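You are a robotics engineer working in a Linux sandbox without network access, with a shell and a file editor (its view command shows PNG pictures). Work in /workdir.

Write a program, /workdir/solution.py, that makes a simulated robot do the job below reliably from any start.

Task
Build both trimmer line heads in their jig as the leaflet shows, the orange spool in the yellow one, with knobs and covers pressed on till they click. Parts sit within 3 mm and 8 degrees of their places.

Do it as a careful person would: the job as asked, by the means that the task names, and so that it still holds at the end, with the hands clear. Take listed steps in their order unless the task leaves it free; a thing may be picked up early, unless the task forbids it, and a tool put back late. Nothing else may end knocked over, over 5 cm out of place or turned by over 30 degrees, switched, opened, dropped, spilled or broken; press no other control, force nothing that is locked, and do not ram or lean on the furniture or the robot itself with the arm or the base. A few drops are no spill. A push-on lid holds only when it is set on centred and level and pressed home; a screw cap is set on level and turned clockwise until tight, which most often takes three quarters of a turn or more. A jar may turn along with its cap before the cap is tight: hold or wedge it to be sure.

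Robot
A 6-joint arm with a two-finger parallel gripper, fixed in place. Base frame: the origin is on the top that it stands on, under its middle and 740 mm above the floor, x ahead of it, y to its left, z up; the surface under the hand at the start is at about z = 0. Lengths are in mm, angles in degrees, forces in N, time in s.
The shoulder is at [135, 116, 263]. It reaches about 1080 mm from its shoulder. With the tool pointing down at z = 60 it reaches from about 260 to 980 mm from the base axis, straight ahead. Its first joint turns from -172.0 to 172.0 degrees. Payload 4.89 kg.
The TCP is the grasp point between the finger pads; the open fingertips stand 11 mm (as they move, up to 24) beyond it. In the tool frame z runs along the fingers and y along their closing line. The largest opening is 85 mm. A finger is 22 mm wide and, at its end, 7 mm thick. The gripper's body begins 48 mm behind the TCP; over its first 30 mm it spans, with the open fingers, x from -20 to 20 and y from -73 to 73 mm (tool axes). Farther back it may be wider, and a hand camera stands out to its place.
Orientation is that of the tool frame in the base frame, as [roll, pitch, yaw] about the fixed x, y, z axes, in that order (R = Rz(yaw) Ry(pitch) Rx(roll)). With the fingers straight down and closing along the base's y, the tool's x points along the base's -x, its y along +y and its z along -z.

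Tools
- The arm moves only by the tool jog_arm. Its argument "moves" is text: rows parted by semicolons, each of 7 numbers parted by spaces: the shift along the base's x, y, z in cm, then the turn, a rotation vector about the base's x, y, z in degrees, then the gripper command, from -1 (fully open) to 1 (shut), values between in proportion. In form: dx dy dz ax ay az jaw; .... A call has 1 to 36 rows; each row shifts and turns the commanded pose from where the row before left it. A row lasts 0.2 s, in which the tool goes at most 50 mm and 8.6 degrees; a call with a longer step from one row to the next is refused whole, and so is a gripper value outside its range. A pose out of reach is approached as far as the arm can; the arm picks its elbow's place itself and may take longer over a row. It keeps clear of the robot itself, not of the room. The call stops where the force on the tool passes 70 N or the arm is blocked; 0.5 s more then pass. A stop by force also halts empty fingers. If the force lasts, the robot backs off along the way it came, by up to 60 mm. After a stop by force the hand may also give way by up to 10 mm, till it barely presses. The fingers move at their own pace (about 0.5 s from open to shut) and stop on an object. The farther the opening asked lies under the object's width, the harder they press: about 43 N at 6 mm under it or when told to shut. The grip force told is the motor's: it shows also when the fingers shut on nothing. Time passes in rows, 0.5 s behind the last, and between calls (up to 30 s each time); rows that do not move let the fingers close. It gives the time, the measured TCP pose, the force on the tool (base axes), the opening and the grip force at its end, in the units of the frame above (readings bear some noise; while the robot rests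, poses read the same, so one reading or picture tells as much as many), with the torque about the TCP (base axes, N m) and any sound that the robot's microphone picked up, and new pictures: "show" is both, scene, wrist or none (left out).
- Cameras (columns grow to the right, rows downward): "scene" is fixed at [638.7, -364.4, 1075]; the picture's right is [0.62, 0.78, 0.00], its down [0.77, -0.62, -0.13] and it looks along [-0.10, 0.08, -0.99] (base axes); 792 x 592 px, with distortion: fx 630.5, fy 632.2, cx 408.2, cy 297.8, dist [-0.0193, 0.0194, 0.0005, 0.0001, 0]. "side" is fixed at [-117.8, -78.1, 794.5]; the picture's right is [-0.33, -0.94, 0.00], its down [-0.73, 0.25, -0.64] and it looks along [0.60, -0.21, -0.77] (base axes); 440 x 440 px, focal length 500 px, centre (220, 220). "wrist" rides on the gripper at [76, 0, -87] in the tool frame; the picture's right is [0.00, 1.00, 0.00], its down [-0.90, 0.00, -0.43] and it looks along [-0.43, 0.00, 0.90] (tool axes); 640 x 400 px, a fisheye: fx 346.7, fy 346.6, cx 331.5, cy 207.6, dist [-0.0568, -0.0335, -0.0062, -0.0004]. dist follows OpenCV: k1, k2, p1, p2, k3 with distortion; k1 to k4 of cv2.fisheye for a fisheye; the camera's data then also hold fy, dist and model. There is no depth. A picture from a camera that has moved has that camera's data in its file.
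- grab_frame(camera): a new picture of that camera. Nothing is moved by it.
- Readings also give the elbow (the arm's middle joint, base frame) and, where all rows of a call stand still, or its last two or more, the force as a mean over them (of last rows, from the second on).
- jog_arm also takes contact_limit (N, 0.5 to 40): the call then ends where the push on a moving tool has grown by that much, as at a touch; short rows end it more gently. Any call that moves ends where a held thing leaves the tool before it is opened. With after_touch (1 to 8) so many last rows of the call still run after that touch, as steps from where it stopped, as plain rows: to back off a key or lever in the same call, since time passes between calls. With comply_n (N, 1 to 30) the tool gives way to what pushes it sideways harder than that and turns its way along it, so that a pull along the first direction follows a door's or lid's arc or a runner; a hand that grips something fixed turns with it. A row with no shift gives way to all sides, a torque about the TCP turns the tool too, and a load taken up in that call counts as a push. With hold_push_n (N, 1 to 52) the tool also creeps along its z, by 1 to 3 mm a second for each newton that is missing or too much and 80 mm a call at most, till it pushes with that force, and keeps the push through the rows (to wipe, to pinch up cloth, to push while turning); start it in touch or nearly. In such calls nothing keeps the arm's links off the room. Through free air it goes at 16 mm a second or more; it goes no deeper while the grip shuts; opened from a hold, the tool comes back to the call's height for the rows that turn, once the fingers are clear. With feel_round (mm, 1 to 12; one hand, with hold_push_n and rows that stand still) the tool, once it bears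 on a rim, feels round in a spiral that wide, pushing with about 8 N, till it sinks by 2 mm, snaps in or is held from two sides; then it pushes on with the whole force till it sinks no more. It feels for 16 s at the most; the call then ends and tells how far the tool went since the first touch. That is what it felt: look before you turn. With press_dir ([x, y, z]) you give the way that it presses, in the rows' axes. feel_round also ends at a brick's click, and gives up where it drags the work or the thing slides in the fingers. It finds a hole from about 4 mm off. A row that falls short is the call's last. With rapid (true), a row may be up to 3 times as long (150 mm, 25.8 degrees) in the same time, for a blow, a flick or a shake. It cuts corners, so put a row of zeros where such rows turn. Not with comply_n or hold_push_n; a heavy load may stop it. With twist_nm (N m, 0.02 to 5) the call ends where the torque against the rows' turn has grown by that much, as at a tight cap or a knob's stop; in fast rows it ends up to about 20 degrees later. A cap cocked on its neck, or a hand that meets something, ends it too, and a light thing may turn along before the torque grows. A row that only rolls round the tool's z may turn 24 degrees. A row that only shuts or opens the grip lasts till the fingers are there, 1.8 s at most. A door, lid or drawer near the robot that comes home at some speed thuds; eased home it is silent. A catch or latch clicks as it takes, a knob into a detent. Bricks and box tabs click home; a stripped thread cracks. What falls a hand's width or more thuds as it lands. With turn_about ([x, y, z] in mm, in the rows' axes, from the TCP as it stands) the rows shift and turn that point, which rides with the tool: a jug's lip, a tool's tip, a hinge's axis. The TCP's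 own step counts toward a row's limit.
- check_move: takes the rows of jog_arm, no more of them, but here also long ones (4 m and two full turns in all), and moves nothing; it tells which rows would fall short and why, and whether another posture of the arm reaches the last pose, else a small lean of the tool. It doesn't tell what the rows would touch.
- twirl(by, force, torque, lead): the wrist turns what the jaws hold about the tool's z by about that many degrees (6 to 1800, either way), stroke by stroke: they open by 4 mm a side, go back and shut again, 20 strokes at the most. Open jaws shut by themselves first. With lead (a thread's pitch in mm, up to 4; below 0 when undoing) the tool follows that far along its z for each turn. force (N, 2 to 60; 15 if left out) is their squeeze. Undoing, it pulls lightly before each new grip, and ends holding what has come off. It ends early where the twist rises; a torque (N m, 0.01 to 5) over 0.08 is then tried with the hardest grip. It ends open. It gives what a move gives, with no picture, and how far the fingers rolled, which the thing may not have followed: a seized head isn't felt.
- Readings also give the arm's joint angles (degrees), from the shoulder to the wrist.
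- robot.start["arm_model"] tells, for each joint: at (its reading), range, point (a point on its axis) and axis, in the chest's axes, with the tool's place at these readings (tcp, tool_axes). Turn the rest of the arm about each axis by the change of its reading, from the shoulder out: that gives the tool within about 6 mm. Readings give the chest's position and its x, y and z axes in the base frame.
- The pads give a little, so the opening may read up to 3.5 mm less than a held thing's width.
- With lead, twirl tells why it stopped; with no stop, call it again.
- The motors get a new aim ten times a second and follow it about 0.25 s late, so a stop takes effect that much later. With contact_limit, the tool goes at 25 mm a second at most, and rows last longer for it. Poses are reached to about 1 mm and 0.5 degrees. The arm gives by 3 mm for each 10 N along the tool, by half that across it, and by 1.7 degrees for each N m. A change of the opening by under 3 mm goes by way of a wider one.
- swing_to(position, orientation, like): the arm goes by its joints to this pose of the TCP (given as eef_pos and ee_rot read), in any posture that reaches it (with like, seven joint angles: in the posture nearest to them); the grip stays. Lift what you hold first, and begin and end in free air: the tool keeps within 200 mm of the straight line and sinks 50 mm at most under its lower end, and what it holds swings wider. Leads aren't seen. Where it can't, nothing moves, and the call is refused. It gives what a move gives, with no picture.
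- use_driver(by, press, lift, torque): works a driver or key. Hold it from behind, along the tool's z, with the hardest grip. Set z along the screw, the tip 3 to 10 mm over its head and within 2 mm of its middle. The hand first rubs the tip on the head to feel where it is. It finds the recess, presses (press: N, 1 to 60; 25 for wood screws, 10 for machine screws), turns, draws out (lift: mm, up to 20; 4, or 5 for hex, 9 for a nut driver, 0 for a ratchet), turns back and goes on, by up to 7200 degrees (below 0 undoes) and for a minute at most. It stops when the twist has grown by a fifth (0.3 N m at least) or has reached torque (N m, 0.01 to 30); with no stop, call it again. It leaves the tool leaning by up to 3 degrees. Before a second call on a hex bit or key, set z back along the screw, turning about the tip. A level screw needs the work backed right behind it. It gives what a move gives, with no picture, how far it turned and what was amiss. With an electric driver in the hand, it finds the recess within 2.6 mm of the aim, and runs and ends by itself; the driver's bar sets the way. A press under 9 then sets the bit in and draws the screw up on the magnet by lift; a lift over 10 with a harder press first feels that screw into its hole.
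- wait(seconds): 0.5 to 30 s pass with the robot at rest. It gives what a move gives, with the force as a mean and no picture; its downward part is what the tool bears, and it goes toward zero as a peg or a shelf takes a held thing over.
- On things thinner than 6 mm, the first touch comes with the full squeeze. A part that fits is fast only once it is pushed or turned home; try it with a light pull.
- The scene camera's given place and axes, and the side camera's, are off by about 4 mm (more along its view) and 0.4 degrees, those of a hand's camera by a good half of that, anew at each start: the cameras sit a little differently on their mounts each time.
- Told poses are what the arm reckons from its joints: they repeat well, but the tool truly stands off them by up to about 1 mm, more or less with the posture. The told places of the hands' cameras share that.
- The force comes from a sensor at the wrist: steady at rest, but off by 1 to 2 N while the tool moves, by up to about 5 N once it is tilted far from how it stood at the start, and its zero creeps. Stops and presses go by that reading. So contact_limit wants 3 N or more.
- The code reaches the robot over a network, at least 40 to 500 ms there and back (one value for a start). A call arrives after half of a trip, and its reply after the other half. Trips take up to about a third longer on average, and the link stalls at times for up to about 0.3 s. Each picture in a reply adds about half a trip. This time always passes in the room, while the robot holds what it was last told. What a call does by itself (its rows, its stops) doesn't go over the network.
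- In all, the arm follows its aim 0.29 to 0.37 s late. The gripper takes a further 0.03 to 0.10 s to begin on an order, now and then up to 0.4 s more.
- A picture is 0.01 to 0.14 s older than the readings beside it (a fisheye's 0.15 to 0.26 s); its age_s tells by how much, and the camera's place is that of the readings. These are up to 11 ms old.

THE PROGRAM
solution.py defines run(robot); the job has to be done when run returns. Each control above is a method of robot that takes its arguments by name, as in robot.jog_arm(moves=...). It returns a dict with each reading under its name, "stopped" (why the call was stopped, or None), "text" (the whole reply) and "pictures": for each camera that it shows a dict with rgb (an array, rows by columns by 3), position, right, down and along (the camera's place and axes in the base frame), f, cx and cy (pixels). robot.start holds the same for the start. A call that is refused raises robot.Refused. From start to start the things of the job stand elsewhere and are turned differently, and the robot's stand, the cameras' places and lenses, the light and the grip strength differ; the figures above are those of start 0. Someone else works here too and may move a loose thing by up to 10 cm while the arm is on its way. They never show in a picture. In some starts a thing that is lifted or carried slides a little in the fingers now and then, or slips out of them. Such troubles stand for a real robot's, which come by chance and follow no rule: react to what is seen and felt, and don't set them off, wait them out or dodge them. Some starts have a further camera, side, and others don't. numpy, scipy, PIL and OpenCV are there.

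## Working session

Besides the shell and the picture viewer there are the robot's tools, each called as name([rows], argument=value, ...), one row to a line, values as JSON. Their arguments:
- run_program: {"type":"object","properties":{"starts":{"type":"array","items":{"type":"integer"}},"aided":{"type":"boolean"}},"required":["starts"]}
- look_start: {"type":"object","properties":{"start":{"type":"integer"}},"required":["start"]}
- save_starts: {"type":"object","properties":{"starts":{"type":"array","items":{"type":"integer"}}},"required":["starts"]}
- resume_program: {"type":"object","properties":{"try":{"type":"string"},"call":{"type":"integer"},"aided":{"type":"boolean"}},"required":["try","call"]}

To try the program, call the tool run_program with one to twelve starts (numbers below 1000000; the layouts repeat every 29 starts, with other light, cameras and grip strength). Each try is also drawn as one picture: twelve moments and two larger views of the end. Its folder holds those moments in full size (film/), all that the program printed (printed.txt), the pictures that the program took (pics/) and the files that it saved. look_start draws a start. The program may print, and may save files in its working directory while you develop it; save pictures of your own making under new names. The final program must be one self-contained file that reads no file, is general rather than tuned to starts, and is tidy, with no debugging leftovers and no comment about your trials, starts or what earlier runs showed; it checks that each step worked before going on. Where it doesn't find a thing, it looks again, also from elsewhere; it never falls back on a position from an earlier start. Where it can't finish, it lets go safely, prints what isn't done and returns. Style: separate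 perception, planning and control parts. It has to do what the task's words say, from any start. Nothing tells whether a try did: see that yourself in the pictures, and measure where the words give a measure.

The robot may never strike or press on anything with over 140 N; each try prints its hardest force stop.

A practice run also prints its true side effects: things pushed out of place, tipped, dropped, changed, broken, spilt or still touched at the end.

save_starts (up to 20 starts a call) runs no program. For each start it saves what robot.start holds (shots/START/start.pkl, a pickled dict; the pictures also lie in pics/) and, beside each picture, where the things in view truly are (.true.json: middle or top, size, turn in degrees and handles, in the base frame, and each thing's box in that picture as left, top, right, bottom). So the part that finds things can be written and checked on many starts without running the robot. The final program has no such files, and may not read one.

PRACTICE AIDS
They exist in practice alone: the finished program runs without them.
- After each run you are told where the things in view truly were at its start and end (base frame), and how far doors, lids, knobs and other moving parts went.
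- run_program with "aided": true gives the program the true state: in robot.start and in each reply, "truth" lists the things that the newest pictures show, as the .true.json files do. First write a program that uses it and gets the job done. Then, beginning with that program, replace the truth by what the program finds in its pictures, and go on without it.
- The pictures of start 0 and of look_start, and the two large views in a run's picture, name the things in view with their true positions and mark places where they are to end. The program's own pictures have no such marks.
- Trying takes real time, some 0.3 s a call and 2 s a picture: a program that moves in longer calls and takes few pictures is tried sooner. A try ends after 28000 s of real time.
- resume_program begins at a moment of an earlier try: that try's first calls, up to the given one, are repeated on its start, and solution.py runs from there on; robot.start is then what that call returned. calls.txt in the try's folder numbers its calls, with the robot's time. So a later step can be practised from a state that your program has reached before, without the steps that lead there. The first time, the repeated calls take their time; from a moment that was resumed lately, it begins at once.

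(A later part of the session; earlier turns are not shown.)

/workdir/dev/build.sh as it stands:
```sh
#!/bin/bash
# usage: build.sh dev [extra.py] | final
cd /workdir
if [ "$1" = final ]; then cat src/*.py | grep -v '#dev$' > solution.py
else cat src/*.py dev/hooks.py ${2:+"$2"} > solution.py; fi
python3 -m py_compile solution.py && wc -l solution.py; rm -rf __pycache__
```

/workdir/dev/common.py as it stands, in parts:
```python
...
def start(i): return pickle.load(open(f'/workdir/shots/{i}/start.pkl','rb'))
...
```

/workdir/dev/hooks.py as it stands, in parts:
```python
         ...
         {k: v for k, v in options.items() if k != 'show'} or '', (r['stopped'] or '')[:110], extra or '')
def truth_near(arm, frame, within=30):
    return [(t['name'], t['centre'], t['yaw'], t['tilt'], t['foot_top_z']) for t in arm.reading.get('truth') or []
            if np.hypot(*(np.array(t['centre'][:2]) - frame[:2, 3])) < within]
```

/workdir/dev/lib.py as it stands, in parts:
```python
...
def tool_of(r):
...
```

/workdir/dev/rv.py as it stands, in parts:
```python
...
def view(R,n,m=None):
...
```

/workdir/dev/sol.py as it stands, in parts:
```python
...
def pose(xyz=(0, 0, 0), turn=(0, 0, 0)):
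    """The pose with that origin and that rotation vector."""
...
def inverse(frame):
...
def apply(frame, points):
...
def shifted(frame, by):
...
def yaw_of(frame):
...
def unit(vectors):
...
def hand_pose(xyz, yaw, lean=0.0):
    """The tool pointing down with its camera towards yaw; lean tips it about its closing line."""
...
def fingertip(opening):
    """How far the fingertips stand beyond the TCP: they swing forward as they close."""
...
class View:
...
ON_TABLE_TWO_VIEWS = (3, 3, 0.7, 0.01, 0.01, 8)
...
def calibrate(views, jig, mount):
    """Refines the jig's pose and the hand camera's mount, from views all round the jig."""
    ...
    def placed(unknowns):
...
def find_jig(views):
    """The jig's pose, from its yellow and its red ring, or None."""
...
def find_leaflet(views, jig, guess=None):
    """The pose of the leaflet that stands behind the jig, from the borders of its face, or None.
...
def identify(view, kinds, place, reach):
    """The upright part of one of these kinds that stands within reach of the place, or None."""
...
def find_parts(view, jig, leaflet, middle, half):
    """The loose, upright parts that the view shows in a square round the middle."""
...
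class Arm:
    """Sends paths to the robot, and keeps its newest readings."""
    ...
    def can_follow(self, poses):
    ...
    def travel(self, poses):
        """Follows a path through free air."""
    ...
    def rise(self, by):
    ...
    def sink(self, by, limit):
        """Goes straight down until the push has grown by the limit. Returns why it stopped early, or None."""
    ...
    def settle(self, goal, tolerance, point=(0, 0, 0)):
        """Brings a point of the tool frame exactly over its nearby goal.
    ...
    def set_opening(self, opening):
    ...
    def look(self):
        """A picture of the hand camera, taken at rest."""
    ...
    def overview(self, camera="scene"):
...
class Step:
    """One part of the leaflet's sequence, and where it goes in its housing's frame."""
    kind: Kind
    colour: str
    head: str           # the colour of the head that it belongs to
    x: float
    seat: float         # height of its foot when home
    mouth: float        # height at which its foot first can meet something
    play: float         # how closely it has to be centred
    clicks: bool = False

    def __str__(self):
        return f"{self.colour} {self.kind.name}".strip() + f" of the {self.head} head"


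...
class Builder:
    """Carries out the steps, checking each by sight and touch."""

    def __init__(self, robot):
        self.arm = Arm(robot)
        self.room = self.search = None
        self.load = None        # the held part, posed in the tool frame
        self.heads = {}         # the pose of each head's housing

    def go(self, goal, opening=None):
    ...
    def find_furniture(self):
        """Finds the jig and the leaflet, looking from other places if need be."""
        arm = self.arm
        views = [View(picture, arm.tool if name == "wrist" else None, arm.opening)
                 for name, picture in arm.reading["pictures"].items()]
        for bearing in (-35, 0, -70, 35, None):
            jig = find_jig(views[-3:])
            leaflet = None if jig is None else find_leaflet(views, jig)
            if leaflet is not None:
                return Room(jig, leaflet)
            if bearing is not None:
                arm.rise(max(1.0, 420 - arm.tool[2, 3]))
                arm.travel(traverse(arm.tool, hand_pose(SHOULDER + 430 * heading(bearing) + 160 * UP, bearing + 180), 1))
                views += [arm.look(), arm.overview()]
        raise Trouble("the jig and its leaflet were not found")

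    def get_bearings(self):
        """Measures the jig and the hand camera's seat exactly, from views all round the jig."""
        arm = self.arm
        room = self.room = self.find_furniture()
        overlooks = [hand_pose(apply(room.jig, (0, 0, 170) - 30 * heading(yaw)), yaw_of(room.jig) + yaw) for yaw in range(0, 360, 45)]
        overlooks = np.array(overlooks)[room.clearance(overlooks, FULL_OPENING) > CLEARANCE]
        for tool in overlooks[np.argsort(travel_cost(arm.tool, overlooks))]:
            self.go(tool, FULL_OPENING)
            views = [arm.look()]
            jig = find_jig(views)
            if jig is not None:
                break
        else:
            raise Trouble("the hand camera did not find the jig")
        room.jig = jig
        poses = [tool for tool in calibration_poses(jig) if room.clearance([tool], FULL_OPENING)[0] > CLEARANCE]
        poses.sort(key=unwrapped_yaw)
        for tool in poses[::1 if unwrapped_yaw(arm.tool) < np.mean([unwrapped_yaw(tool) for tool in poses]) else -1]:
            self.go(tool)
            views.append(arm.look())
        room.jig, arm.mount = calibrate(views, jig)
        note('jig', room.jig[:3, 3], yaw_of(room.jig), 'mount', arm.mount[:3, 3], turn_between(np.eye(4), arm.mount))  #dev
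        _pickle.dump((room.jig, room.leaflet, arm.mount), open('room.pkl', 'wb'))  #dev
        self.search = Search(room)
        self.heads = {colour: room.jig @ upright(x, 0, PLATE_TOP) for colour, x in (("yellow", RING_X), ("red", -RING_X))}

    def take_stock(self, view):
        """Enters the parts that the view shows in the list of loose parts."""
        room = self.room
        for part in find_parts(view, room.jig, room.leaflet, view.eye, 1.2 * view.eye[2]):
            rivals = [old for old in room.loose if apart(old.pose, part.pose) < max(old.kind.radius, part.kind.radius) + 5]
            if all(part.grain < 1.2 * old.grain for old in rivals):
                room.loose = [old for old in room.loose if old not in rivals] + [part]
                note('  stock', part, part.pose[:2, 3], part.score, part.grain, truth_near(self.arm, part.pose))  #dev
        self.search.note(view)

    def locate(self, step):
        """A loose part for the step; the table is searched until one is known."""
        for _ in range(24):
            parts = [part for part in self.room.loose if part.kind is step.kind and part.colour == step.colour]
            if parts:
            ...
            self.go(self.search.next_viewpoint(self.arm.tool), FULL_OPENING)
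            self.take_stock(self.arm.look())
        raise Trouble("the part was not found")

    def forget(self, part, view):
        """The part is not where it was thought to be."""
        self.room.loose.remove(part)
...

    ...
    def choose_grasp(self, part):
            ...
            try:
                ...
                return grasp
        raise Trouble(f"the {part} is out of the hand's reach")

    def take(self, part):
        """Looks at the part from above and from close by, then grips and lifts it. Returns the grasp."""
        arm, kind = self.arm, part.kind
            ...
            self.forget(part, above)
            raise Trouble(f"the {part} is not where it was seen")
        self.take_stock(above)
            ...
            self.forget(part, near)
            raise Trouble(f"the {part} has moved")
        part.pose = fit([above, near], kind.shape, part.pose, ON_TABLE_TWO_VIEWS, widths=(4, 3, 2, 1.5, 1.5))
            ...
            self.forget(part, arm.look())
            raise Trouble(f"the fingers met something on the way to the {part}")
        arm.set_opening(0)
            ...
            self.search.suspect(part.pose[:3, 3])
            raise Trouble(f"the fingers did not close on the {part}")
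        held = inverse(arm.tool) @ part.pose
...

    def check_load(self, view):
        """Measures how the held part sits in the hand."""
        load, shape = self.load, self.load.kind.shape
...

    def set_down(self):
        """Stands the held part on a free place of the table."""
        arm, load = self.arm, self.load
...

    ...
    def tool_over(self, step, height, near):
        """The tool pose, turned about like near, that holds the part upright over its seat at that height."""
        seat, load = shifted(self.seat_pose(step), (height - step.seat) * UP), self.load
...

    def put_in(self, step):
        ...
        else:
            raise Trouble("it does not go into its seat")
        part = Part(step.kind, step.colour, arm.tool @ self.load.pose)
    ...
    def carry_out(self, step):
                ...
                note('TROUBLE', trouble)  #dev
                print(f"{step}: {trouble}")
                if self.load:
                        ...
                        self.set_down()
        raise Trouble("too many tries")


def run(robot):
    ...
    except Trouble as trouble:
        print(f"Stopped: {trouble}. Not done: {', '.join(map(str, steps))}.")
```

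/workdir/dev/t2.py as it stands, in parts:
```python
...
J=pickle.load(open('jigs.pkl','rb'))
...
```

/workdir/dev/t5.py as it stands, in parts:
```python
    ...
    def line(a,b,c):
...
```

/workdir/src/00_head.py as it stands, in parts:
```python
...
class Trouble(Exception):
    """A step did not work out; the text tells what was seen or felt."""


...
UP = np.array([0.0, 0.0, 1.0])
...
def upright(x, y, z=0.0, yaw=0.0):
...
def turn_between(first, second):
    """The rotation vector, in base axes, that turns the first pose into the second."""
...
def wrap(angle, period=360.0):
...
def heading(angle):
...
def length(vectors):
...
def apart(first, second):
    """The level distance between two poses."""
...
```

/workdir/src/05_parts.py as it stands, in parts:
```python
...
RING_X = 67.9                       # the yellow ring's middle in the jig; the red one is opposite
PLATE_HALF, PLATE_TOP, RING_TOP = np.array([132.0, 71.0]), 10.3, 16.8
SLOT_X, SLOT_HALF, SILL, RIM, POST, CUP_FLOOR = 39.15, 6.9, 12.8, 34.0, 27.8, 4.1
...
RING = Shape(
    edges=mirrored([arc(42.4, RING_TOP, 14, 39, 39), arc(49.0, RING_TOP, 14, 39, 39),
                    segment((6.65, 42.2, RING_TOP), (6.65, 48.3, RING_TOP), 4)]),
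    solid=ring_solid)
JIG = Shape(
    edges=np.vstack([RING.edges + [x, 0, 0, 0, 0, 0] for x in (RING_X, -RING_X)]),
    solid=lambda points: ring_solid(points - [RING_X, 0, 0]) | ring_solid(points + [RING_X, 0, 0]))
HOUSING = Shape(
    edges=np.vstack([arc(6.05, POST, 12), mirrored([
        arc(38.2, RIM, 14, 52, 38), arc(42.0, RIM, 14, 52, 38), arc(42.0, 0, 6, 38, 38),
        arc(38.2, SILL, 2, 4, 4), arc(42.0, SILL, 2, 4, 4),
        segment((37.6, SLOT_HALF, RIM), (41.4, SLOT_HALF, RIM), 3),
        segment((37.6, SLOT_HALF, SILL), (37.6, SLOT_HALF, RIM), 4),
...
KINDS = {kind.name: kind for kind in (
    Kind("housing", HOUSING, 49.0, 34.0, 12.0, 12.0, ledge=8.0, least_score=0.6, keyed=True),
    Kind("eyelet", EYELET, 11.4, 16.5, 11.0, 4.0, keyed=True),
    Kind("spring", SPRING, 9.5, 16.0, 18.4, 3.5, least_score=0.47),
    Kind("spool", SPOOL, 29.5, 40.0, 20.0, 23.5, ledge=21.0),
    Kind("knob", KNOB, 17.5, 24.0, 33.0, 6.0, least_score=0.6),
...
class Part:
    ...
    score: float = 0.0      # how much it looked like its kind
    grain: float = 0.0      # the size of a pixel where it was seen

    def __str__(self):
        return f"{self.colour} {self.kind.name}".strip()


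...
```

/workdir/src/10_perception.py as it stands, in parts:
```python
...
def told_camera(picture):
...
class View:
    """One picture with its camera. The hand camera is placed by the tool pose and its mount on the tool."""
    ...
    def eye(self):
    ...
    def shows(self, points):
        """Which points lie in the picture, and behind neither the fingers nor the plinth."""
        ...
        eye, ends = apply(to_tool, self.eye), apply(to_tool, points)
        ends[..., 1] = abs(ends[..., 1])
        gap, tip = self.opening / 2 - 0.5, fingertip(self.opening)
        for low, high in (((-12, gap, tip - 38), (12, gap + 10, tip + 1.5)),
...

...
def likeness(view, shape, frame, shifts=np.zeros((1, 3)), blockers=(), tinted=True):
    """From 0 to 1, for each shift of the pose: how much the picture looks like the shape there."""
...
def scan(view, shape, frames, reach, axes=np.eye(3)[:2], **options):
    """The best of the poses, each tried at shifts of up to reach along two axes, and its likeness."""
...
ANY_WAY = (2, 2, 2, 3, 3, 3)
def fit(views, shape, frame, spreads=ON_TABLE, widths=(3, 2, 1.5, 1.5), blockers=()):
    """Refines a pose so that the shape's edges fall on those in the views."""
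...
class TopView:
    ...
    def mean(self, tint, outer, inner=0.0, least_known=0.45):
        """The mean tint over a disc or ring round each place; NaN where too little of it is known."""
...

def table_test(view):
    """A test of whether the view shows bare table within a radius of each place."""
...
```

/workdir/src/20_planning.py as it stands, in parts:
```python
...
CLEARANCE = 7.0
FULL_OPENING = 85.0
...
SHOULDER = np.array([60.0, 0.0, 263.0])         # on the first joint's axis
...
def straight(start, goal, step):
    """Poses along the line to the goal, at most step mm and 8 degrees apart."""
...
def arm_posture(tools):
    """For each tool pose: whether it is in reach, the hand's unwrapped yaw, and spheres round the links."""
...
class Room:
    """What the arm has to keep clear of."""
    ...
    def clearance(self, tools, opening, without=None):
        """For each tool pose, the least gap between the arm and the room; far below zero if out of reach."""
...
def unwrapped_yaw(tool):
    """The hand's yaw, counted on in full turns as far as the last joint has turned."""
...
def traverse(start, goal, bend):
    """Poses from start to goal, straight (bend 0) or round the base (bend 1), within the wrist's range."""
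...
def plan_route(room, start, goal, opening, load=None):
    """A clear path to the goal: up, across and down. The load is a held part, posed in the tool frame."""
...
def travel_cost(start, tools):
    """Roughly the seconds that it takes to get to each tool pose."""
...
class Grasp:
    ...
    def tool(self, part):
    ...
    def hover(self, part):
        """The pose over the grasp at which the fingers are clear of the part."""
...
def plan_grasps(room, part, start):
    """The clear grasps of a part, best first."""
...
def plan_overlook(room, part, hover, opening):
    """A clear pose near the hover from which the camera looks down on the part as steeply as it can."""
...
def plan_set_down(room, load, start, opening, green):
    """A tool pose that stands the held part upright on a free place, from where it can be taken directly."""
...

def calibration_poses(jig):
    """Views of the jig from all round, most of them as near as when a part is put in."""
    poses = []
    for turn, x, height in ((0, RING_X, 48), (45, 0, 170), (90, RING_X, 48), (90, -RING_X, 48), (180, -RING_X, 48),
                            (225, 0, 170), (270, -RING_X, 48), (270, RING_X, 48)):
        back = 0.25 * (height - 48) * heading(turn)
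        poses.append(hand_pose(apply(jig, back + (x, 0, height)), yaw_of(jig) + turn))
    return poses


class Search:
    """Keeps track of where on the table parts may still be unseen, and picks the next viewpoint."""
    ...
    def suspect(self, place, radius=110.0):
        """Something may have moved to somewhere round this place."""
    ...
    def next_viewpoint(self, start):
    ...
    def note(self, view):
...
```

```bash
cd /workdir && grep -A7 "^INSERT eyelet" runs/011_start14/log.txt | cut -c1-200 | head -36; sed -n 1,60p runs/011_start14/log.txt | cut -c1-200
```

```text
INSERT eyelet of the yellow head 0 short -0.76 off [0.11 0.1 ] [('line eyelet', [658.0, -300.0, 31.0], 0.0, 1, [23.0, 40.0])]
   > 149.50 [659.0, -302.1, 51.1] [179.5, 0.0, 89.7] F [-2.25, 1.59, 10.82] o 11.20 25.00 {'hold_push_n': 12}  
  push 12 foot 11.74 False
   > 151.60 [659.0, -302.1, 51.3] [179.5, 0.0, 89.6] F [-0.27, 0.17, -0.05] o 19.20 0.00   
   > 152.90 [658.7, -301.8, 64.8] [179.4, 0.0, 89.6] F [-0.2, 0.3, -0.2] o 19.60 0.00   
   > 154.00 [658.7, -302.0, 70.0] [179.5, 0.0, 89.6] F [-0.3, -0.3, -0.6] o 19.60 0.00   
   > 155.10 [658.7, -302.0, 69.9] [179.5, 0.0, 89.6] F [-0.3, -0.22, -0.45] o 19.60 0.20   {'pic': 26}
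PLACED eyelet of the yellow head [ 0.42 -0.22  0.  ] 2.00 [0.47] [('line eyelet', [658.0, -300.0, 31.0], 0.0, 0, [23.0, 40.0])]
--
INSERT eyelet of the yellow head 0 short -0.39 off [-0.18 -0.35] [('line eyelet', [579.0, -300.0, 31.0], 179.0, 1, [23.0, 40.0])]
   > 184.70 [580.4, -301.7, 50.2] [-180.0, -0.1, 89.6] F [-3.03, 1.86, 11.3] o 11.20 24.10 {'hold_push_n': 12}  
  push 12 foot 12.11 False
   > 186.50 [580.5, -301.7, 50.4] [-180.0, -0.2, 89.6] F [-0.14, 0.0, 0.31] o 19.60 0.10   
   > 187.70 [579.8, -301.2, 64.0] [-180.0, -0.2, 89.6] F [-0.2, 0.0, -0.2] o 19.60 0.10   
   > 188.80 [580.8, -301.9, 69.2] [-180.0, -0.2, 89.6] F [-0.2, 0.4, -0.2] o 19.60 0.10   
   > 189.90 [580.9, -301.9, 69.2] [-180.0, -0.2, 89.6] F [-0.19, 0.25, -0.13] o 19.60 0.10   {'pic': 31}
PLACED eyelet of the yellow head [ 0.28 -0.85  0.  ] 1.59 [0.47] [('line eyelet', [580.0, -301.0, 31.0], 179.0, 0, [23.0, 40.0])]
--
INSERT eyelet of the red head 0 short -0.11 off [ 0.36 -0.14] [('line eyelet', [522.0, -300.0, 31.0], -2.0, 1, [23.0, 40.0])]
   > 217.50 [522.2, -301.1, 51.2] [179.8, 0.2, 88.5] F [-0.47, 1.65, 10.48] o 11.20 24.70 {'hold_push_n': 12}  
  push 12 foot 12.59 False
   > 219.30 [522.1, -301.1, 51.4] [180.0, 0.2, 88.4] F [-0.3, -0.21, 0.24] o 19.20 0.10   
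   > 220.50 [521.3, -300.4, 64.8] [180.0, 0.2, 88.4] F [-0.4, -0.1, -0.4] o 19.60 0.00   
   > 221.60 [522.5, -301.3, 70.6] [180.0, 0.2, 88.4] F [-0.4, -0.1, -0.1] o 19.60 0.00   
   > 222.70 [522.4, -301.2, 70.5] [180.0, 0.2, 88.4] F [-0.4, 0.05, -0.19] o 19.60 0.20   {'pic': 36}
PLACED eyelet of the red head [ 0.29 -0.55  0.  ] -0.61 [0.55] [('line eyelet', [522.0, -301.0, 31.0], -2.0, 0, [23.0, 40.0])]
--
INSERT eyelet of the red head 0 short -0.50 off [ 0.06 -0.5 ] [('line eyelet', [443.0, -299.0, 31.0], 180.0, 0, [23.0, 40.0])]
   > 250.70 [444.3, -300.9, 51.1] [-179.9, 0.1, 89.8] F [-2.21, 0.5, 11.03] o 11.20 25.00 {'hold_push_n': 12}  
  push 12 foot 12.10 False
   > 252.90 [444.3, -300.8, 51.2] [-179.9, 0.0, 89.7] F [-0.29, -0.05, 0.3] o 19.20 0.10   
   > 254.30 [444.5, -300.3, 65.2] [-179.9, 0.0, 89.7] F [-0.3, 0.1, -0.6] o 19.60 0.10   
   > 255.40 [444.2, -300.5, 69.4] [-179.9, 0.0, 89.7] F [0.1, 0.1, -0.4] o 19.60 0.10   
   > 256.40 [444.3, -300.5, 69.4] [-179.9, 0.0, 89.7] F [0.03, 0.05, -0.45] o 19.60 0.00   {'pic': 41}
PLACED eyelet of the red head [ 0.47 -0.06  0.  ] -0.18 [0.63] [('line eyelet', [444.0, -299.0, 31.0], 180.0, 0, [23.0, 40.0])]
   > 7.80 [581.2, -296.4, 170.2] [-179.9, -0.1, -179.8] F [-0.2, -0.4, -0.1] o 85.20 0.10   
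   > 8.90 [581.0, -296.5, 170.3] [-179.9, 0.1, -179.8] F [-0.29, -0.3, -0.19] o 85.20 0.00   {'pic': 1}
   > 13.70 [618.0, -300.4, 47.5] [179.6, -0.1, -89.7] F [-0.1, -0.2, 0.2] o 85.20 0.10   
   > 14.80 [618.0, -300.4, 47.7] [179.6, -0.1, -89.7] F [0.17, -0.27, 0.17] o 85.20 0.10   {'pic': 2}
   > 17.10 [483.7, -300.9, 48.6] [-179.8, -0.2, -89.7] F [0.3, -0.1, 0.0] o 85.20 0.10   
   > 18.20 [483.8, -300.8, 48.4] [-179.8, -0.2, -89.7] F [0.25, 0.0, 0.24] o 85.20 0.10   {'pic': 3}
   > 20.60 [528.8, -321.9, 170.2] [-179.8, 0.0, -134.6] F [0.0, 0.2, -0.2] o 85.20 0.10   
   > 21.70 [528.8, -322.0, 170.0] [-179.8, 0.0, -134.5] F [0.05, -0.01, -0.27] o 85.20 0.00   {'pic': 4}
   > 24.30 [483.3, -301.6, 47.6] [179.7, 0.3, -179.7] F [-0.3, -0.2, -0.1] o 85.20 0.00   
   > 25.40 [483.4, -301.6, 47.6] [179.7, 0.3, -179.6] F [-0.25, -0.29, 0.28] o 85.20 0.10   {'pic': 5}
   > 29.40 [484.0, -299.6, 48.5] [-180.0, -0.1, 90.0] F [0.0, 0.3, 0.3] o 85.20 0.10   
   > 30.50 [483.9, -299.6, 48.5] [-180.0, -0.1, 90.1] F [0.02, 0.11, 0.11] o 85.20 0.00   {'pic': 6}
   > 32.70 [618.6, -300.3, 47.8] [-179.9, -0.2, 90.1] F [-0.1, -0.3, -0.1] o 85.20 0.00   
   > 33.80 [618.4, -300.4, 48.0] [-180.0, -0.2, 90.1] F [-0.11, 0.02, -0.1] o 85.20 0.00   {'pic': 7}
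   > 36.20 [572.3, -278.8, 169.7] [179.9, 0.1, 45.5] F [-0.2, -0.1, -0.5] o 85.20 0.20   
   > 37.30 [572.4, -278.9, 169.6] [180.0, 0.1, 45.6] F [-0.11, -0.01, -0.22] o 85.20 0.00   {'pic': 8}
   > 40.00 [618.6, -300.2, 48.4] [-180.0, 0.2, 0.5] F [-0.1, -0.3, 0.1] o 85.20 0.00   
   > 41.00 [618.6, -300.1, 48.3] [-180.0, 0.2, 0.6] F [-0.04, 0.05, 0.1] o 85.20 0.00   {'pic': 9}
jig [ 550.6 -301.5   -0. ] 0.22 mount [-1.22  2.09 -8.88] [-0.1  -0.04  0.09]
===== yellow housing of the yellow head
   > 43.80 [710.9, -300.4, 185.1] [-179.8, -14.8, -0.2] F [-0.2, 0.4, -0.2] o 85.20 0.00   
   > 45.00 [710.8, -300.4, 185.0] [-179.8, -14.9, -0.2] F [-0.33, 0.32, 0.03] o 85.20 0.10   {'pic': 10}
  stock yellow housing [ 773.58 -121.6 ] 0.78 1.00 [('yellow housing', [774.0, -120.0, 17.0], -43.0, 0, [0.0, 34.0])]
  stock orange spool [ 750.85 -257.13] 0.84 0.86 [('orange line spool', [751.0, -256.0, 20.0], 28.0, 0, [0.0, 40.0])]
  stock knob [ 832.29 -302.01] 0.85 0.88 [('bump knob', [833.0, -301.0, 12.0], -97.0, 0, [0.0, 24.0])]
  stock eyelet [ 656.78 -204.95] 0.72 0.94 [('line eyelet', [657.0, -203.0, 8.0], -6.0, 0, [0.0, 17.0])]
  stock spring [ 724.17 -330.35] 0.74 0.86 [('coil spring', [724.0, -329.0, 8.0], -159.0, 0, [0.0, 16.0])]
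grasp yellow housing Grasp(yaw=270, lean=0, width=12.0, direct=True)
   > 48.70 [736.1, -161.5, 132.4] [180.0, -0.2, 47.4] F [-0.5, -0.5, -0.3] o 24.40 0.00   
   > 49.80 [736.2, -161.7, 132.8] [180.0, -0.3, 47.3] F [-0.12, -0.2, -0.07] o 24.40 0.10   {'pic': 11}
above yellow housing (array([ 774.1 , -121.33,   -0.  ]), np.float64(137.27069903189326), 0.8344986248608011) [('yellow housing', [774.0, -120.0, 17.0], -43.0, 0, [0.0, 34.0])]
  stock yellow housing [ 774.09 -121.35] 0.83 0.66 [('yellow housing', [774.0, -120.0, 17.0], -43.0, 0, [0.0, 34.0])]
  stock knob [ 833.21 -301.79] 0.86 0.88 [('bump knob', [833.0, -301.0, 12.0], -97.0, 0, [0.0, 24.0])]
grasp yellow housing Grasp(yaw=270, lean=0, width=12.0, direct=True)
   > 53.10 [774.6, -121.1, 67.6] [-179.8, 0.0, 47.3] F [-0.2, -0.3, 0.2] o 24.40 0.00   
   > 54.20 [774.4, -121.4, 67.5] [-179.8, 0.0, 47.3] F [-0.18, -0.19, 0.26] o 24.40 0.10   {'pic': 12}
near [ 774.1  -121.33   -0.  ] 0.79 [('yellow housing', [774.0, -120.0, 17.0], -43.0, 0, [0.0, 34.0])]
two [ 774.13 -121.39   -0.31] 137.21
settle 0 [ 0.27 -0.01  0.41] [-0.14 -0.15 -0.09]
   > 57.40 [774.5, -121.6, 35.7] [-179.8, 0.0, 47.3] F [0.1, -0.2, 0.0] o 24.40 0.10 {'contact_limit': 5}  
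   > 59.10 [774.5, -121.6, 35.6] [-179.8, 0.0, 47.3] F [0.03, -0.16, 0.3] o 12.00 25.00   
held [-0.09 -0.29 35.91] -89.91
   > 60.20 [774.5, -121.6, 35.6] [-179.8, 0.0, 47.3] F [-0.02, -0.17, 0.33] o 12.00 25.00   {'pic': 13}
load yellow housing 0.81 flat [-0.06  0.41 -0.  ] [-0.   -0.   -0.15] free [-0.3   0.42  0.24] [-0.07 -0.23 -0.15] at [ 774.6  -121.9    -0.31] [('yellow housing', [775.0, -121.0, 17.0], -43.0, 0, [0.
   > 61.50 [774.4, -121.7, 47.1] [-179.8, 0.0, 47.3] F [-0.5, 0.2, -0.8] o 12.00 25.30   
   > 64.40 [618.2, -300.6, 56.9] [-180.0, 0.0, 90.1] F [0.1, -0.3, -0.5] o 12.00 24.80   
   > 65.40 [618.2, -300.6, 56.8] [-180.0, 0.0, 90.0] F [-0.14, -0.13, -0.44] o 12.00 24.80   {'pic': 14}
load yellow housing 0.44 flat [ 0.01 -0.53 -0.  ] [ 0.   -0.   -0.11] free [-0.21 -0.7   0.06] [ 0.32 -0.28 -0.01] at [ 618.08 -300.75   20.89] [('yellow housing', [617.0, -299.0, 38.0], 0.0, 0, [21.0
target [ 0.22 -0.34 -0.  ]
settle 0 [-0.42  0.5   2.09] [0.   0.2  0.05]
   > 67.10 [619.2, -300.9, 54.7] [-180.0, 0.0, 90.0] F [-0.1, 0.1, -0.4] o 12.00 25.40   
settle 1 [ 0.58  0.2  -0.01] [0.   0.2  0.05]
   > 68.60 [617.9, -300.9, 55.0] [-179.5, -0.1, 90.0] F [-0.1, 0.1, -0.8] o 12.00 24.50   
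settle 2 [-1.03  0.26  0.29] [-0.1  -0.3   0.05]
   > 70.00 [619.3, -301.0, 54.8] [-180.0, 0.0, 90.0] F [-0.2, 0.0, -0.3] o 12.00 25.30   
settle 3 [0.68 0.1  0.09] [0.   0.2  0.05]
   > 71.50 [618.3, -301.1, 54.7] [-180.0, 0.0, 90.0] F [-0.4, -0.2, -0.5] o 12.00 24.90   
settle 4 [-0.32  0.   -0.01] [0.   0.2  0.05]
   > 73.00 [619.2, -301.2, 54.3] [-179.5, -0.1, 90.0] F [-0.2, -0.1, -0.3] o 12.00 24.60   
settle 5 [ 0.27 -0.04 -0.41] [-0.1  -0.3   0.05]
```

```bash
cd /workdir && cat dev/rv.py dev/lib.py dev/common.py dev/t4.py dev/t2.py
```

```text
from lib import *
import os
np.set_printoptions(precision=2,suppress=True,linewidth=200)
def records(run):
    d=f'/workdir/runs/{run}'; R=[]
    with open(d+'/views.pkl','rb') as f:
        while True:
            try: R.append(pickle.load(f))
            except EOFError: break
    files=sorted(glob.glob(d+'/pics/*wrist.png'))[1:]
    return {r[0]:(f,)+r[1:] for r,f in zip(R,files)}
def view(R,n,m=None):
    f,tool,op,mount,tr,pos=R[n]; p=loadpic(f); assert abs(p['position']-pos).max()<0.2
    v=View(p,tool,op,mount if m is None else m); v.rgb=p['rgb']; v.truth=tr; return v
def room(run): return pickle.load(open(f'/workdir/runs/{run}/room.pkl','rb'))
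def overlay(v,shape,frame,blockers=(),half=110,zoom=2):
    c=v.project(apply(frame,[0,0,10])); M=np.array([[zoom,0,half*zoom-c[0]*zoom],[0,zoom,half*zoom-c[1]*zoom]])
    im=cv2.warpAffine(v.rgb,M,(2*half*zoom,)*2,flags=cv2.INTER_CUBIC)
    for p in visible_edges(v,shape,frame,blockers)[1]: cv2.circle(im,tuple(np.int32((M@[*p,1])*16)),14,(0,255,255),-1,cv2.LINE_AA,4)
    return im
import glob,sys,types
def load():
    src=''.join(open(f).read() for f in sorted(glob.glob('/workdir/src/*.py')))
    import os; t='/workdir/dev/sol.%d'%os.getpid(); open(t,'w').write(src); os.replace(t,'/workdir/dev/sol.py')
load()
from sol import *
from common import truth,start,loadpic,json,pickle,glob
def tool_of(r):
    T=pose(r['eef_pos']); T[:3,:3]=Rotation.from_euler('xyz',r['ee_rot'],degrees=True).as_matrix(); return T
def start_views(S): return [View(p,tool_of(S),S['opening']) if n=='wrist' else View(p) for n,p in S['pictures'].items()]
def save(name,im): cv2.imwrite('/workdir/v/'+name,np.uint8(np.clip(im,0,255))[:,:,::-1])
import json, pickle, glob, numpy as np, cv2
def truth(i):
    th={}
    for c in ['scene','wrist','side']:
        try: T=json.load(open(f'/workdir/shots/{i}/pics/000_{c}.true.json'))['things']
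        except FileNotFoundError: continue
        for t in T: th[(t['name'],tuple(t['centre']))]=t
    return list(th.values())
def start(i): return pickle.load(open(f'/workdir/shots/{i}/start.pkl','rb'))
def loadpic(path):
    d=json.load(open(path.replace('.png','.json')))
    d={k:(np.array(v,float) if isinstance(v,list) else v) for k,v in d.items()}
    d['rgb']=cv2.imread(path)[:,:,::-1].copy()
    return d
from t2 import *
for i in range(29):
    j,L=J[i]; room=Room(j,L); S=start(i); T0=tool_of(S); t=time.time()
    for t_ in alltruth(i):
        k,c=kc(t_['name']); P=Part(KINDS[k],c,upright(*t_['centre'][:2],yaw=t_['yaw']))
        if not any(apart(P.pose,q.pose)<10 for q in room.loose): room.loose.append(P)
    out=[]; cal=calibration_poses(j); cl=room.clearance(cal,85)
    s=Search(room); n=0; cur=T0; cov=[]
    for n in range(8):
        v=s.next_viewpoint(cur); plan_route(room,cur,v,85); cur=v
        seen=in_field(v[None],s.cells)[0]; s.unseen[seen]*=0.06
        cov.append(in_field(v[None],np.array([p.pose[:3,3] for p in room.loose]))[0])
    cov=np.cumsum(cov,0)>0
    for P in list(room.loose):
        G=plan_grasps(room,P,cur)
        if not G: out.append('NONE %s %s'%(P,P.pose[:2,3])); continue
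        g=G[0]; h=g.hover(P); o=plan_overlook(room,P,h,g.opening)
        try:
            plan_route(room,cur,o,g.opening); plan_route(room,o,h,g.opening)
            load=Part(P.kind,P.colour,inverse(g.tool(P))@P.pose)
            room.loose.remove(P)
            if not g.direct:
                d=plan_set_down(room,load,h,g.width,lambda p,r:True); plan_route(room,h,shifted(d,10*UP),g.width,load)
                out.append('%s%d'%(P.kind.name[:2],g.lean))
            else:
                goal=hand_pose(apply(j,(68,0,80)),yaw_of(j)+90); 
                if room.clearance([goal],20)[0]<0: goal=hand_pose(apply(j,(68,0,80)),yaw_of(j)-90)
                R=plan_route(room,h,goal,g.width,load); top=max((p@load.pose)[2,3] for p in R)
                if top>70: out.append('high%d'%top)
            room.loose.append(P)
        except Trouble as e: out.append('T %s %s %s'%(P,P.pose[:2,3],e))
    print(i,len(room.loose),'start %.0f'%room.clearance([T0],85)[0],'cal',(cl>7).sum(),'cov',cov.sum(1)[3:],' '.join(out),'%.1fs'%(time.time()-t))
from lib import *
import time,sys
J=pickle.load(open('jigs.pkl','rb'))
NAME={'line eyelet':('eyelet',''),'coil spring':('spring',''),'bump knob':('knob','')}
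def kc(n):
    if n in NAME: return NAME[n]
    w=n.split(); return (w[-1],w[0])
def alltruth(i):
    T={}
    for k in (i,i+29,i-29):
        if 0<=k<40:
            for t in truth(k):
                if t['size'][0]<200: T[(t['name'],tuple(t['centre']))]=t
    return list(T.values())
if __name__=='__main__':
  cam=sys.argv[1]; rng=range(int(sys.argv[2]),int(sys.argv[3]))
  for i in rng:
    S=start(i)
    if cam not in S['pictures']: continue
    p=S['pictures'][cam]; v=View(p,tool_of(S),S['opening']) if cam=='wrist' else View(p)
    j,L=J[i]; t=time.time()
    P=find_parts(v,j,L,j[:3,3],600); dt=time.time()-t
    seen=[t for t in json.load(open(f'/workdir/shots/{i}/pics/000_{cam}.true.json'))['things'] if t['size'][0]<200]
    T=alltruth(i); out=[]; used=set(); sc=[]
    for q in P:
        d=[np.hypot(*(q.pose[:2,3]-t['centre'][:2])) for t in T]; k=int(np.argmin(d))
        if d[k]<25 and kc(T[k]['name'])==(q.kind.name,q.colour): used.add(tuple(T[k]['centre'])); sc.append(q.score)
        else: out.append('FALSE %s %.2f at %s (%s %.0f)'%(q,q.score,q.pose[:2,3].round(),T[k]['name'],d[k]))
    miss=[t['name'].split()[-1]+str([int(c) for c in t['centre'][:2]]) for t in seen if tuple(t['centre']) not in used]
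    print(i,'%.1fs'%dt,len(sc),'min %.2f'%min(sc+[9]),'MISS',miss,out,flush=True)
```

```bash
cd /workdir && cp -r src src_011 && python3 - <<'EOF'
import re
p='src/10_perception.py'; s=open(p).read()
s=s.replace("""        ends[..., 1] = abs(ends[..., 1])
        gap, tip""","""        shown &= eye[0] - ends[..., 0] < 1.04 * (ends[..., 2] - eye[2])       # beyond lies the hand's body
        ends[..., 1] = abs(ends[..., 1])
        gap, tip""")
s=s.replace('''def table_test(view):''','''def held_pose(view, part):
    """Where a part that was held at this pose in the tool frame is now, with its likeness there.

    Between the pads it can slide, and swing about their closing line.
    """
    shape, tips = part.kind.shape, pose((0, 0, fingertip(view.opening) - 6))
    swung = [view.tool @ tips @ pose(turn=(0, swing, 0)) @ inverse(tips) @ part.pose for swing in (0, 5, -5, 10, -10, 16, -16)]
    frames = [shifted(frame, slide * view.tool[:3, 2]) for frame in swung for slide in (0, 3, 6, -3)]
    frame, _ = scan(view, shape, frames, 3.0, axes=view.tool[:3, :2].T, tinted=False)
    frame = fit([view], shape, frame, ANY_WAY)
    return inverse(view.tool) @ frame, likeness(view, shape, frame, tinted=False)[0]


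def table_test(view):''')
open(p,'w').write(s)
p='src/05_parts.py'; s=open(p).read()
s=s.replace("""    grain: float = 0.0      # the size of a pixel where it was seen
""","""    grain: float = 0.0      # the size of a pixel where it was seen
    setbacks: int = 0       # how often the hand failed to take it
""")
open(p,'w').write(s)
p='src/20_planning.py'; s=open(p).read()
a=s.index('def calibration_poses'); b=s.index('class Search')
s=s[:a]+'''def calibration_poses(jig):
    """Views of the jig from all round: near ones as when a part is put in, and far ones that show the leaflet's corners."""
    near = [(turn, (x, 0, 48)) for turn, x in ((0, RING_X), (90, RING_X), (90, -RING_X), (180, -RING_X), (270, -RING_X), (270, RING_X))]
    far = [(0, (-60, -40, 170)), (180, (60, -40, 170)), (0, (110, -50, 170)), (180, (-110, -50, 170))]
    return [hand_pose(apply(jig, place), yaw_of(jig) + turn) for turn, place in near + far[:2]]


'''+s[b:]
open(p,'w').write(s)
EOF
grep -n "yaw 0 at" -r dev src | head; python3 - <<'EOF'
import sys; sys.path.insert(0,'/workdir/dev')
import os; os.chdir('/workdir/dev')
from t2 import *
# which far views see the leaflet's corners and the jig?
S=start(0); pic=S['pictures']['wrist']; mount=inverse(tool_of(S))@told_camera(pic)
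for yaw,place in [(0,(-110,-50,170)),(180,(110,-50,170)),(0,(110,-50,170)),(0,(-60,-40,170)),(0,(-30,-50,170))]:
    out=[]
    for i in range(29):
        j,L=J[i]; T=hand_pose(apply(j,place),yaw_of(j)+yaw); v=View(pic,T,85,mount); r=Room(j,L)
        slope=unit(np.array([0,190,265.]))
        sides=[v.shows(apply(L,np.linspace(10,130,8)[:,None]*slope+[s*210,0,0])).mean() for s in (1,-1)]
        out.append((max(sides), v.shows(apply(L,np.linspace(-200,200,16)[:,None]*[1.,0,0])).mean(), v.shows(apply(j,JIG.edges[:,:3])).mean(), r.clearance([T],85)[0]))
    out=np.array(out); print(yaw,place,out.min(0).round(2),out.mean(0).round(2))
EOF
```

```text
0 (-110, -50, 170) [ 0.    0.44  0.5  24.95] [  0.38   0.57   0.5  119.06]
180 (110, -50, 170) [ 0.    0.31  0.5  77.65] [  0.61   0.54   0.5  130.42]
0 (110, -50, 170) [ 0.    0.19  0.75 77.65] [  0.64   0.47   0.75 130.42]
0 (-60, -40, 170) [ 0.    0.56  0.73 41.35] [1.2000e-01 6.3000e-01 7.3000e-01 1.2407e+02]
0 (-30, -50, 170) [ 0.    0.56  0.82 47.03] [3.0000e-02 6.0000e-01 8.2000e-01 1.2866e+02]
```

```bash
cd /workdir && python3 - <<'EOF'
p='src/20_planning.py'; s=open(p).read()
s=s.replace("""    far = [(0, (-60, -40, 170)), (180, (60, -40, 170)), (0, (110, -50, 170)), (180, (-110, -50, 170))]
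    return [hand_pose(apply(jig, place), yaw_of(jig) + turn) for turn, place in near + far[:2]]""","""    far = [(0, (-100, -50, 170)), (180, (100, -50, 170))]
    return [hand_pose(apply(jig, place), yaw_of(jig) + turn) for turn, place in near + far]""")
open(p,'w').write(s)
EOF
cat > src/40_job.py <<'EOF'
# ======================================================================================
# The job
# ======================================================================================

@dataclass(eq=False)
class Step:
    """One part of the leaflet's sequence, and where it goes in its housing's frame."""
    kind: Kind
    colour: str
    head: str           # the colour of the head that it belongs to
    x: float
    seat: float         # height of its foot when home
    mouth: float        # height at which its foot first can meet something
    play: float         # how closely it has to be centred
    clicks: bool = False

    def __str__(self):
        return f"{self.colour} {self.kind.name}".strip() + f" of the {self.head} head"


def leaflet_steps():
    heads, spools = ("yellow", "red"), ("orange", "green")
    return ([Step(KINDS["housing"], head, head, 0, 0.0, RING_TOP - PLATE_TOP, 0.25) for head in heads]
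            + [Step(KINDS["eyelet"], "", head, x, SILL, RIM, 0.3) for head in heads for x in (SLOT_X, -SLOT_X)]
            + [Step(KINDS["spring"], "", head, 0, CUP_FLOOR, POST, 0.45) for head in heads]
            + [Step(KINDS["spool"], colour, head, 0, 7.7, POST, 0.4) for head, colour in zip(heads, spools)]
            + [Step(KINDS["knob"], "", head, 0, 33.4, 47.7, 0.35, clicks=True) for head in heads]
            + [Step(KINDS["cover"], head, head, 0, 29.5, 57.7, 0.4, clicks=True) for head in heads])


class Builder:
    """Carries out the steps, checking each by sight and touch."""

    def __init__(self, robot):
        self.arm = Arm(robot)
        self.room = self.search = None
        self.load = None        # the held part, posed in the tool frame
        self.heads = {}         # the pose of each head's housing

    def go(self, goal, opening=None):
        arm = self.arm
        if opening is not None:
            arm.jaw = 1 - 2 * opening / FULL_OPENING
        arm.travel(plan_route(self.room, arm.tool, goal, max(arm.opening, opening or 0), self.load))

    # ---- Getting to know the table

    def find_furniture(self):
        """Finds the jig and the leaflet, looking from other places if need be."""
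        arm = self.arm
        views = [View(picture, arm.tool if name == "wrist" else None, arm.opening)
                 for name, picture in arm.reading["pictures"].items()]
        for bearing in (-35, 0, -70, 35, None):
            jig = find_jig(views[-3:])
            leaflet = None if jig is None else find_leaflet(views, jig)
            if leaflet is not None:
                return Room(jig, leaflet)
            if bearing is not None:
                arm.rise(max(1.0, 420 - arm.tool[2, 3]))
                arm.travel(traverse(arm.tool, hand_pose(SHOULDER + 430 * heading(bearing) + 160 * UP, bearing + 180), 1))
                views += [arm.look(), arm.overview()]
        raise Trouble("the jig and its leaflet were not found")

    def get_bearings(self):
        """Measures the jig and the hand camera's seat exactly, from views all round the jig."""
        arm = self.arm
        room = self.room = self.find_furniture()
        overlooks = [hand_pose(apply(room.jig, (0, 0, 170) - 30 * heading(yaw)), yaw_of(room.jig) + yaw) for yaw in range(0, 360, 45)]
        overlooks = np.array(overlooks)[room.clearance(overlooks, FULL_OPENING) > CLEARANCE]
        for tool in overlooks[np.argsort(travel_cost(arm.tool, overlooks))]:
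            self.go(tool, FULL_OPENING)
            views = [arm.look()]
            jig = find_jig(views)
            if jig is not None:
                break
        else:
            raise Trouble("the hand camera did not find the jig")
        room.jig = jig
        poses = [tool for tool in calibration_poses(jig) if room.clearance([tool], FULL_OPENING)[0] > CLEARANCE]
        poses.sort(key=unwrapped_yaw)
        for tool in poses[::1 if unwrapped_yaw(arm.tool) < np.mean([unwrapped_yaw(tool) for tool in poses]) else -1]:
            self.go(tool)
            views.append(arm.look())
        room.jig, arm.mount = calibrate(views, jig, arm.mount)
        note('leaflet', (inverse(room.jig) @ room.leaflet)[:3, 3], yaw_of(room.leaflet))  #dev
        room.leaflet = find_leaflet(views, room.jig, room.leaflet)
        note('leaflet', (inverse(room.jig) @ room.leaflet)[:3, 3], yaw_of(room.leaflet))  #dev
        note('jig', room.jig[:3, 3], yaw_of(room.jig), 'mount', arm.mount[:3, 3])  #dev
        _pickle.dump((room.jig, room.leaflet, arm.mount), open('room.pkl', 'wb'))  #dev
        self.search = Search(room)
        self.heads = {colour: room.jig @ upright(x, 0, PLATE_TOP) for colour, x in (("yellow", RING_X), ("red", -RING_X))}
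        for view in views:
            if view.tool[2, 3] > 100:
                self.take_stock(view)

    def take_stock(self, view):
        """Enters the parts that the view shows in the list of loose parts."""
        room = self.room
        for part in find_parts(view, room.jig, room.leaflet, view.eye, 1.2 * view.eye[2]):
            self.enter(part)
        self.search.note(view)

    def enter(self, part):
        """Lists a loose part in the stead of those seen at its place before, unless they were seen better."""
        room = self.room
        rivals = [old for old in room.loose if apart(old.pose, part.pose) < max(old.kind.radius, part.kind.radius) + 5]
        if all(part.grain < 1.2 * old.grain for old in rivals):
            part.setbacks = max([0] + [old.setbacks for old in rivals])
            room.loose = [old for old in room.loose if old not in rivals] + [part]
            note('  stock', part, part.pose[:2, 3], part.score, part.grain, truth_near(self.arm, part.pose))  #dev

    def locate(self, step):
        """A loose part for the step; the table is searched until one is known."""
        for _ in range(24):
            parts = [part for part in self.room.loose if part.kind is step.kind and part.colour == step.colour and part.setbacks < 3]
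            if parts:
                return min(parts, key=lambda part: apart(part.pose, self.heads[step.head]) - 600 * part.score + 500 * part.setbacks)
            self.go(self.search.next_viewpoint(self.arm.tool), FULL_OPENING)
            self.take_stock(self.arm.look())
        raise Impasse("the part was not found")

    def forget(self, part, view):
        """The part is not where it was thought to be."""
        self.room.loose.remove(part)
        self.search.suspect(part.pose[:3, 3])
        self.take_stock(view)

    # ---- Taking a part

    def choose_grasp(self, part):
        for grasp in plan_grasps(self.room, part, self.arm.tool)[:8]:
            try:
                route = plan_route(self.room, self.arm.tool, grasp.hover(part), grasp.opening)
            except Trouble:
                continue
            if self.arm.can_follow(route + [grasp.tool(part)]):
                note('grasp', part, grasp)  #dev
                return grasp
        part.setbacks += 1
        raise Trouble(f"the {part} is out of the hand's reach")

    def take(self, part):
        """Looks at the part from above and from close by, then grips and lifts it. Returns the grasp."""
        arm, kind = self.arm, part.kind
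        grasp = self.choose_grasp(part)
        self.go(plan_overlook(self.room, part, grasp.hover(part), grasp.opening), grasp.opening)
        above = arm.look()
        found = identify(above, [other for other in KINDS.values() if abs(other.radius - kind.radius) < 4], part.pose[:3, 3], 12)
        note('above', found, found and (found.pose[:3, 3], yaw_of(found.pose), found.score), truth_near(arm, part.pose))  #dev
        if not found or (found.kind, found.colour) != (kind, part.colour):
            self.forget(part, above)
            raise Trouble(f"the {part} is not where it was seen")
        self.take_stock(above)
        self.room.loose = [old for old in self.room.loose if apart(old.pose, found.pose) > kind.radius + 5] + [found]
        part, found.setbacks = found, part.setbacks
        grasp = self.choose_grasp(part)
        self.go(grasp.hover(part), grasp.opening)
        near = arm.look()
        frame, score = scan(near, kind.shape, [part.pose], 2.0)
        note('near', frame[:3, 3], score, truth_near(arm, part.pose))  #dev
        if score < 0.4:
            self.forget(part, near)
            raise Trouble(f"the {part} has moved")
        part.pose = fit([above, near], kind.shape, part.pose, ON_TABLE_TWO_VIEWS, widths=(4, 3, 2, 1.5, 1.5))
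        note('two', part.pose[:3, 3], yaw_of(part.pose))  #dev
        arm.settle(grasp.hover(part), 0.6)
        stopped = arm.sink(arm.tool[2, 3] - grasp.tool(part)[2, 3], 5)
        if stopped:
            arm.rise(30)
            part.setbacks += 1
            raise Trouble(f"the fingers met something on the way to the {part}")
        arm.set_opening(0)
        if abs(arm.opening - grasp.width) > 3:
            arm.set_opening(grasp.opening)
            arm.rise(30)
            part.setbacks += 1
            raise Trouble(f"the fingers did not close on the {part}")
        self.room.loose.remove(part)
        held = inverse(arm.tool) @ part.pose
        held[1, 3] = 0.0
        self.load = Part(kind, part.colour, held)
        view = arm.look()
        frame = fit([view], kind.shape, scan(view, kind.shape, [view.tool @ held], 1.5, tinted=False)[0], (1, 1, 0.01, 0.01, 0.01, 3))
        self.load.pose = inverse(view.tool) @ frame
        note('held', held[:3, 3], '->', self.load.pose[:3, 3], yaw_of(self.load.pose))  #dev
        self.report_load(view)  #dev
        arm.rise(12)
        return grasp

    def report_load(self, view):  #dev
        found, score = held_pose(view, self.load)  #dev
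        frame = view.tool @ self.load.pose  #dev
        note('load', self.load, 'free', found[:3, 3] - self.load.pose[:3, 3], turn_between(self.load.pose, found), score, 'expected at', apply(frame, (0, 0, self.load.kind.height / 2)), truth_near(self.arm, frame, 8, self.load.kind.name))  #dev

    def check_load(self, view):
        """Measures how the held part sits in the hand."""
        load, shape = self.load, self.load.kind.shape
        self.report_load(view)  #dev
        found, score = held_pose(view, load)
        if score < 0.25:
            raise Trouble(f"the {load} is not seen in the hand")
        if length(found[:3, 3] - load.pose[:3, 3]) > 2.0 or length(turn_between(load.pose, found)) > 4:
            note('SLID')  #dev
            raise Trouble(f"the {load} has slid in the fingers")
        frame = fit([view], shape, view.tool @ load.pose, (1, 1, 0.01, 0.01, 0.01, 3))
        note('flat', (inverse(view.tool) @ frame)[:3, 3] - load.pose[:3, 3])  #dev
        load.pose = inverse(view.tool) @ frame

    def set_down(self):
        """Stands the held part on a free place of the table."""
        arm, load = self.arm, self.load
        tool = plan_set_down(self.room, load, arm.tool, arm.opening, table_test(arm.overview()))
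        self.go(shifted(tool, 15 * UP))
        arm.sink(27, 4)
        part = Part(load.kind, load.colour, upright(*(arm.tool @ load.pose)[:2, 3], yaw=yaw_of(arm.tool @ load.pose)), 1.0, 0.5)
        self.let_go()
        self.room.loose.append(part)

    def let_go(self):
        arm, kind = self.arm, self.load.kind
        self.load = None
        arm.set_opening(arm.opening + 8)
        arm.rise(kind.height - kind.grip_height + 6)

    # ---- Putting a part in

    def seat_pose(self, step):
        return self.heads[step.head] @ upright(step.x, 0, step.seat)

    def tool_over(self, step, height, near):
        """The tool pose, turned about like near, that holds the part upright over its seat at that height."""
        seat, load = shifted(self.seat_pose(step), (height - step.seat) * UP), self.load
        turn = yaw_of(near @ load.pose) - yaw_of(seat)
        turn -= wrap(turn, 180) if step.kind.keyed else 0
        return seat @ pose(turn=(0, 0, turn)) @ inverse(load.pose)

    def check_seat(self, step, view):
        """Measures where the ring or the housing is that the held part goes into."""
        blockers = [(step.kind.shape, view.tool @ self.load.pose)]
        blockers += [(part.kind.shape, part.pose) for part in self.room.placed if part.kind.name != "housing"]
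        head = self.heads[step.head]
        shape, frame = (RING, shifted(head, -PLATE_TOP * UP)) if step.kind.name == "housing" else (HOUSING, head)
        found = fit([view], shape, frame, (0.4, 0.4, 0.01, 0.01, 0.01, 0.5), blockers=blockers)
        note('target', found[:3, 3] - frame[:3, 3], yaw_of(inverse(frame) @ found), likeness(view, shape, found, blockers=blockers, tinted=False)[0])  #dev
        self.heads[step.head] = found @ inverse(frame) @ head

    def lower(self, step, feel):
        """Lowers the held part into its seat, by feel if need be. Returns whether it got home."""
        def short():
            return (arm.tool @ self.load.pose)[2, 3] - self.seat_pose(step)[2, 3]

        arm = self.arm
        arm.sounds.clear()
        arm.sink(short() + 2, 7)
        note('INSERT', step, 'short', short(), 'off', (arm.tool @ self.load.pose)[:2, 3] - self.seat_pose(step)[:2, 3], arm.sounds, truth_near(arm, self.seat_pose(step), 8, step.kind.name))  #dev
        for push in range(3):
            if "snap" in arm.sounds or (short() < 1.2 and not step.clicks):
                return True
            if feel and push == 0 and short() > step.mouth - step.seat - 2.5:
                arm.push(10, 1.0, feel_round=2.5)
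            else:
                arm.push(11, 1.0)
            note('  push', short(), arm.sounds)  #dev
        return "snap" in arm.sounds or short() < 1.2

    def put_in(self, step):
        arm, room = self.arm, self.room
        seat = self.seat_pose(step)
        yaws = (0, 180) if not step.kind.keyed else (yaw_of(arm.tool) - yaw_of(arm.tool @ self.load.pose) + np.array([0, 180]))
        tools = np.array([self.tool_over(step, step.mouth + 12, hand_pose(seat[:3, 3], yaw_of(seat) + yaw)) for yaw in yaws])
        self.go(tools[np.argmin(travel_cost(arm.tool, tools) + 100 * ~arm_posture(tools)[0])])
        for attempt in range(4):
            view = arm.look()
            self.check_load(view)
            self.check_seat(step, view)
            arm.settle(self.tool_over(step, step.mouth + 2, arm.tool), step.play, self.load.pose[:3, 3])
            if self.lower(step, feel=attempt > 0):
                break
            arm.travel(straight(arm.tool, self.tool_over(step, step.mouth + 6, arm.tool), 8))
        else:
            raise Trouble("it does not go into its seat")
        self.report_load(arm.look())  #dev
        part = Part(step.kind, step.colour, arm.tool @ self.load.pose)
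        self.let_go()
        view = arm.look()
        seat = self.seat_pose(step)
        blockers = [(other.kind.shape, other.pose) for other in room.placed]
        turn = wrap(yaw_of(part.pose) - yaw_of(seat), 180) if step.kind.keyed else 0.0
        part.pose = fit([view], step.kind.shape, seat @ pose(turn=(0, 0, turn)), blockers=blockers)
        note('PLACED', step, (inverse(seat) @ part.pose)[:3, 3], yaw_of(inverse(seat) @ part.pose), likeness(view, step.kind.shape, part.pose, blockers=blockers, tinted=False), arm.sounds, truth_near(arm, seat, 8, step.kind.name))  #dev
        room.placed.append(part)
        if step.kind.name == "housing":
            self.heads[step.head] = part.pose

    def carry_out(self, step):
        for _ in range(10):
            try:
                note('=====', step)  #dev
                if self.load:
                    self.set_down()
                if self.take(self.locate(step)).direct:
                    self.put_in(step)
                    return
            except Trouble as trouble:
                note('TROUBLE', trouble)  #dev
                print(f"{step}: {trouble}")
                if self.load:
                    self.arm.set_opening(0)
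                    self.arm.look()  #dev
                    note('TRUTH', truth_near(self.arm, self.arm.tool, 250, self.load.kind.name))  #dev
                    if self.arm.opening < 3:
                        self.search.suspect(self.arm.tool[:3, 3])
                        self.load = None
        raise Impasse("too many tries")


def run(robot):
    builder, steps = Builder(robot), leaflet_steps()
    try:
        builder.get_bearings()
        while steps:
            builder.carry_out(steps[0])
            steps.pop(0)
        builder.arm.rise(80)
    except (Trouble, Impasse) as trouble:
        print(f"Stopped: {trouble}. Not done: {', '.join(map(str, steps))}.")
EOF
python3 - <<'EOF'
p='/workdir/src/00_head.py'; s=open(p).read()
s=s.replace('''    """A step did not work out; the text tells what was seen or felt."""
''','''    """A try did not work out; the text tells what was seen or felt."""


class Impasse(Exception):
    """The job cannot go on."""
''')
open(p,'w').write(s)
p='/workdir/dev/hooks.py'; s=open(p).read()
s=s.replace("def truth_near(arm, frame, within=30):","def truth_near(arm, frame, within=30, name=''):").replace("< within]","< within and name in t['name']]")
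open(p,'w').write(s)
EOF
dev/build.sh dev
```

```text
1440 solution.py
```

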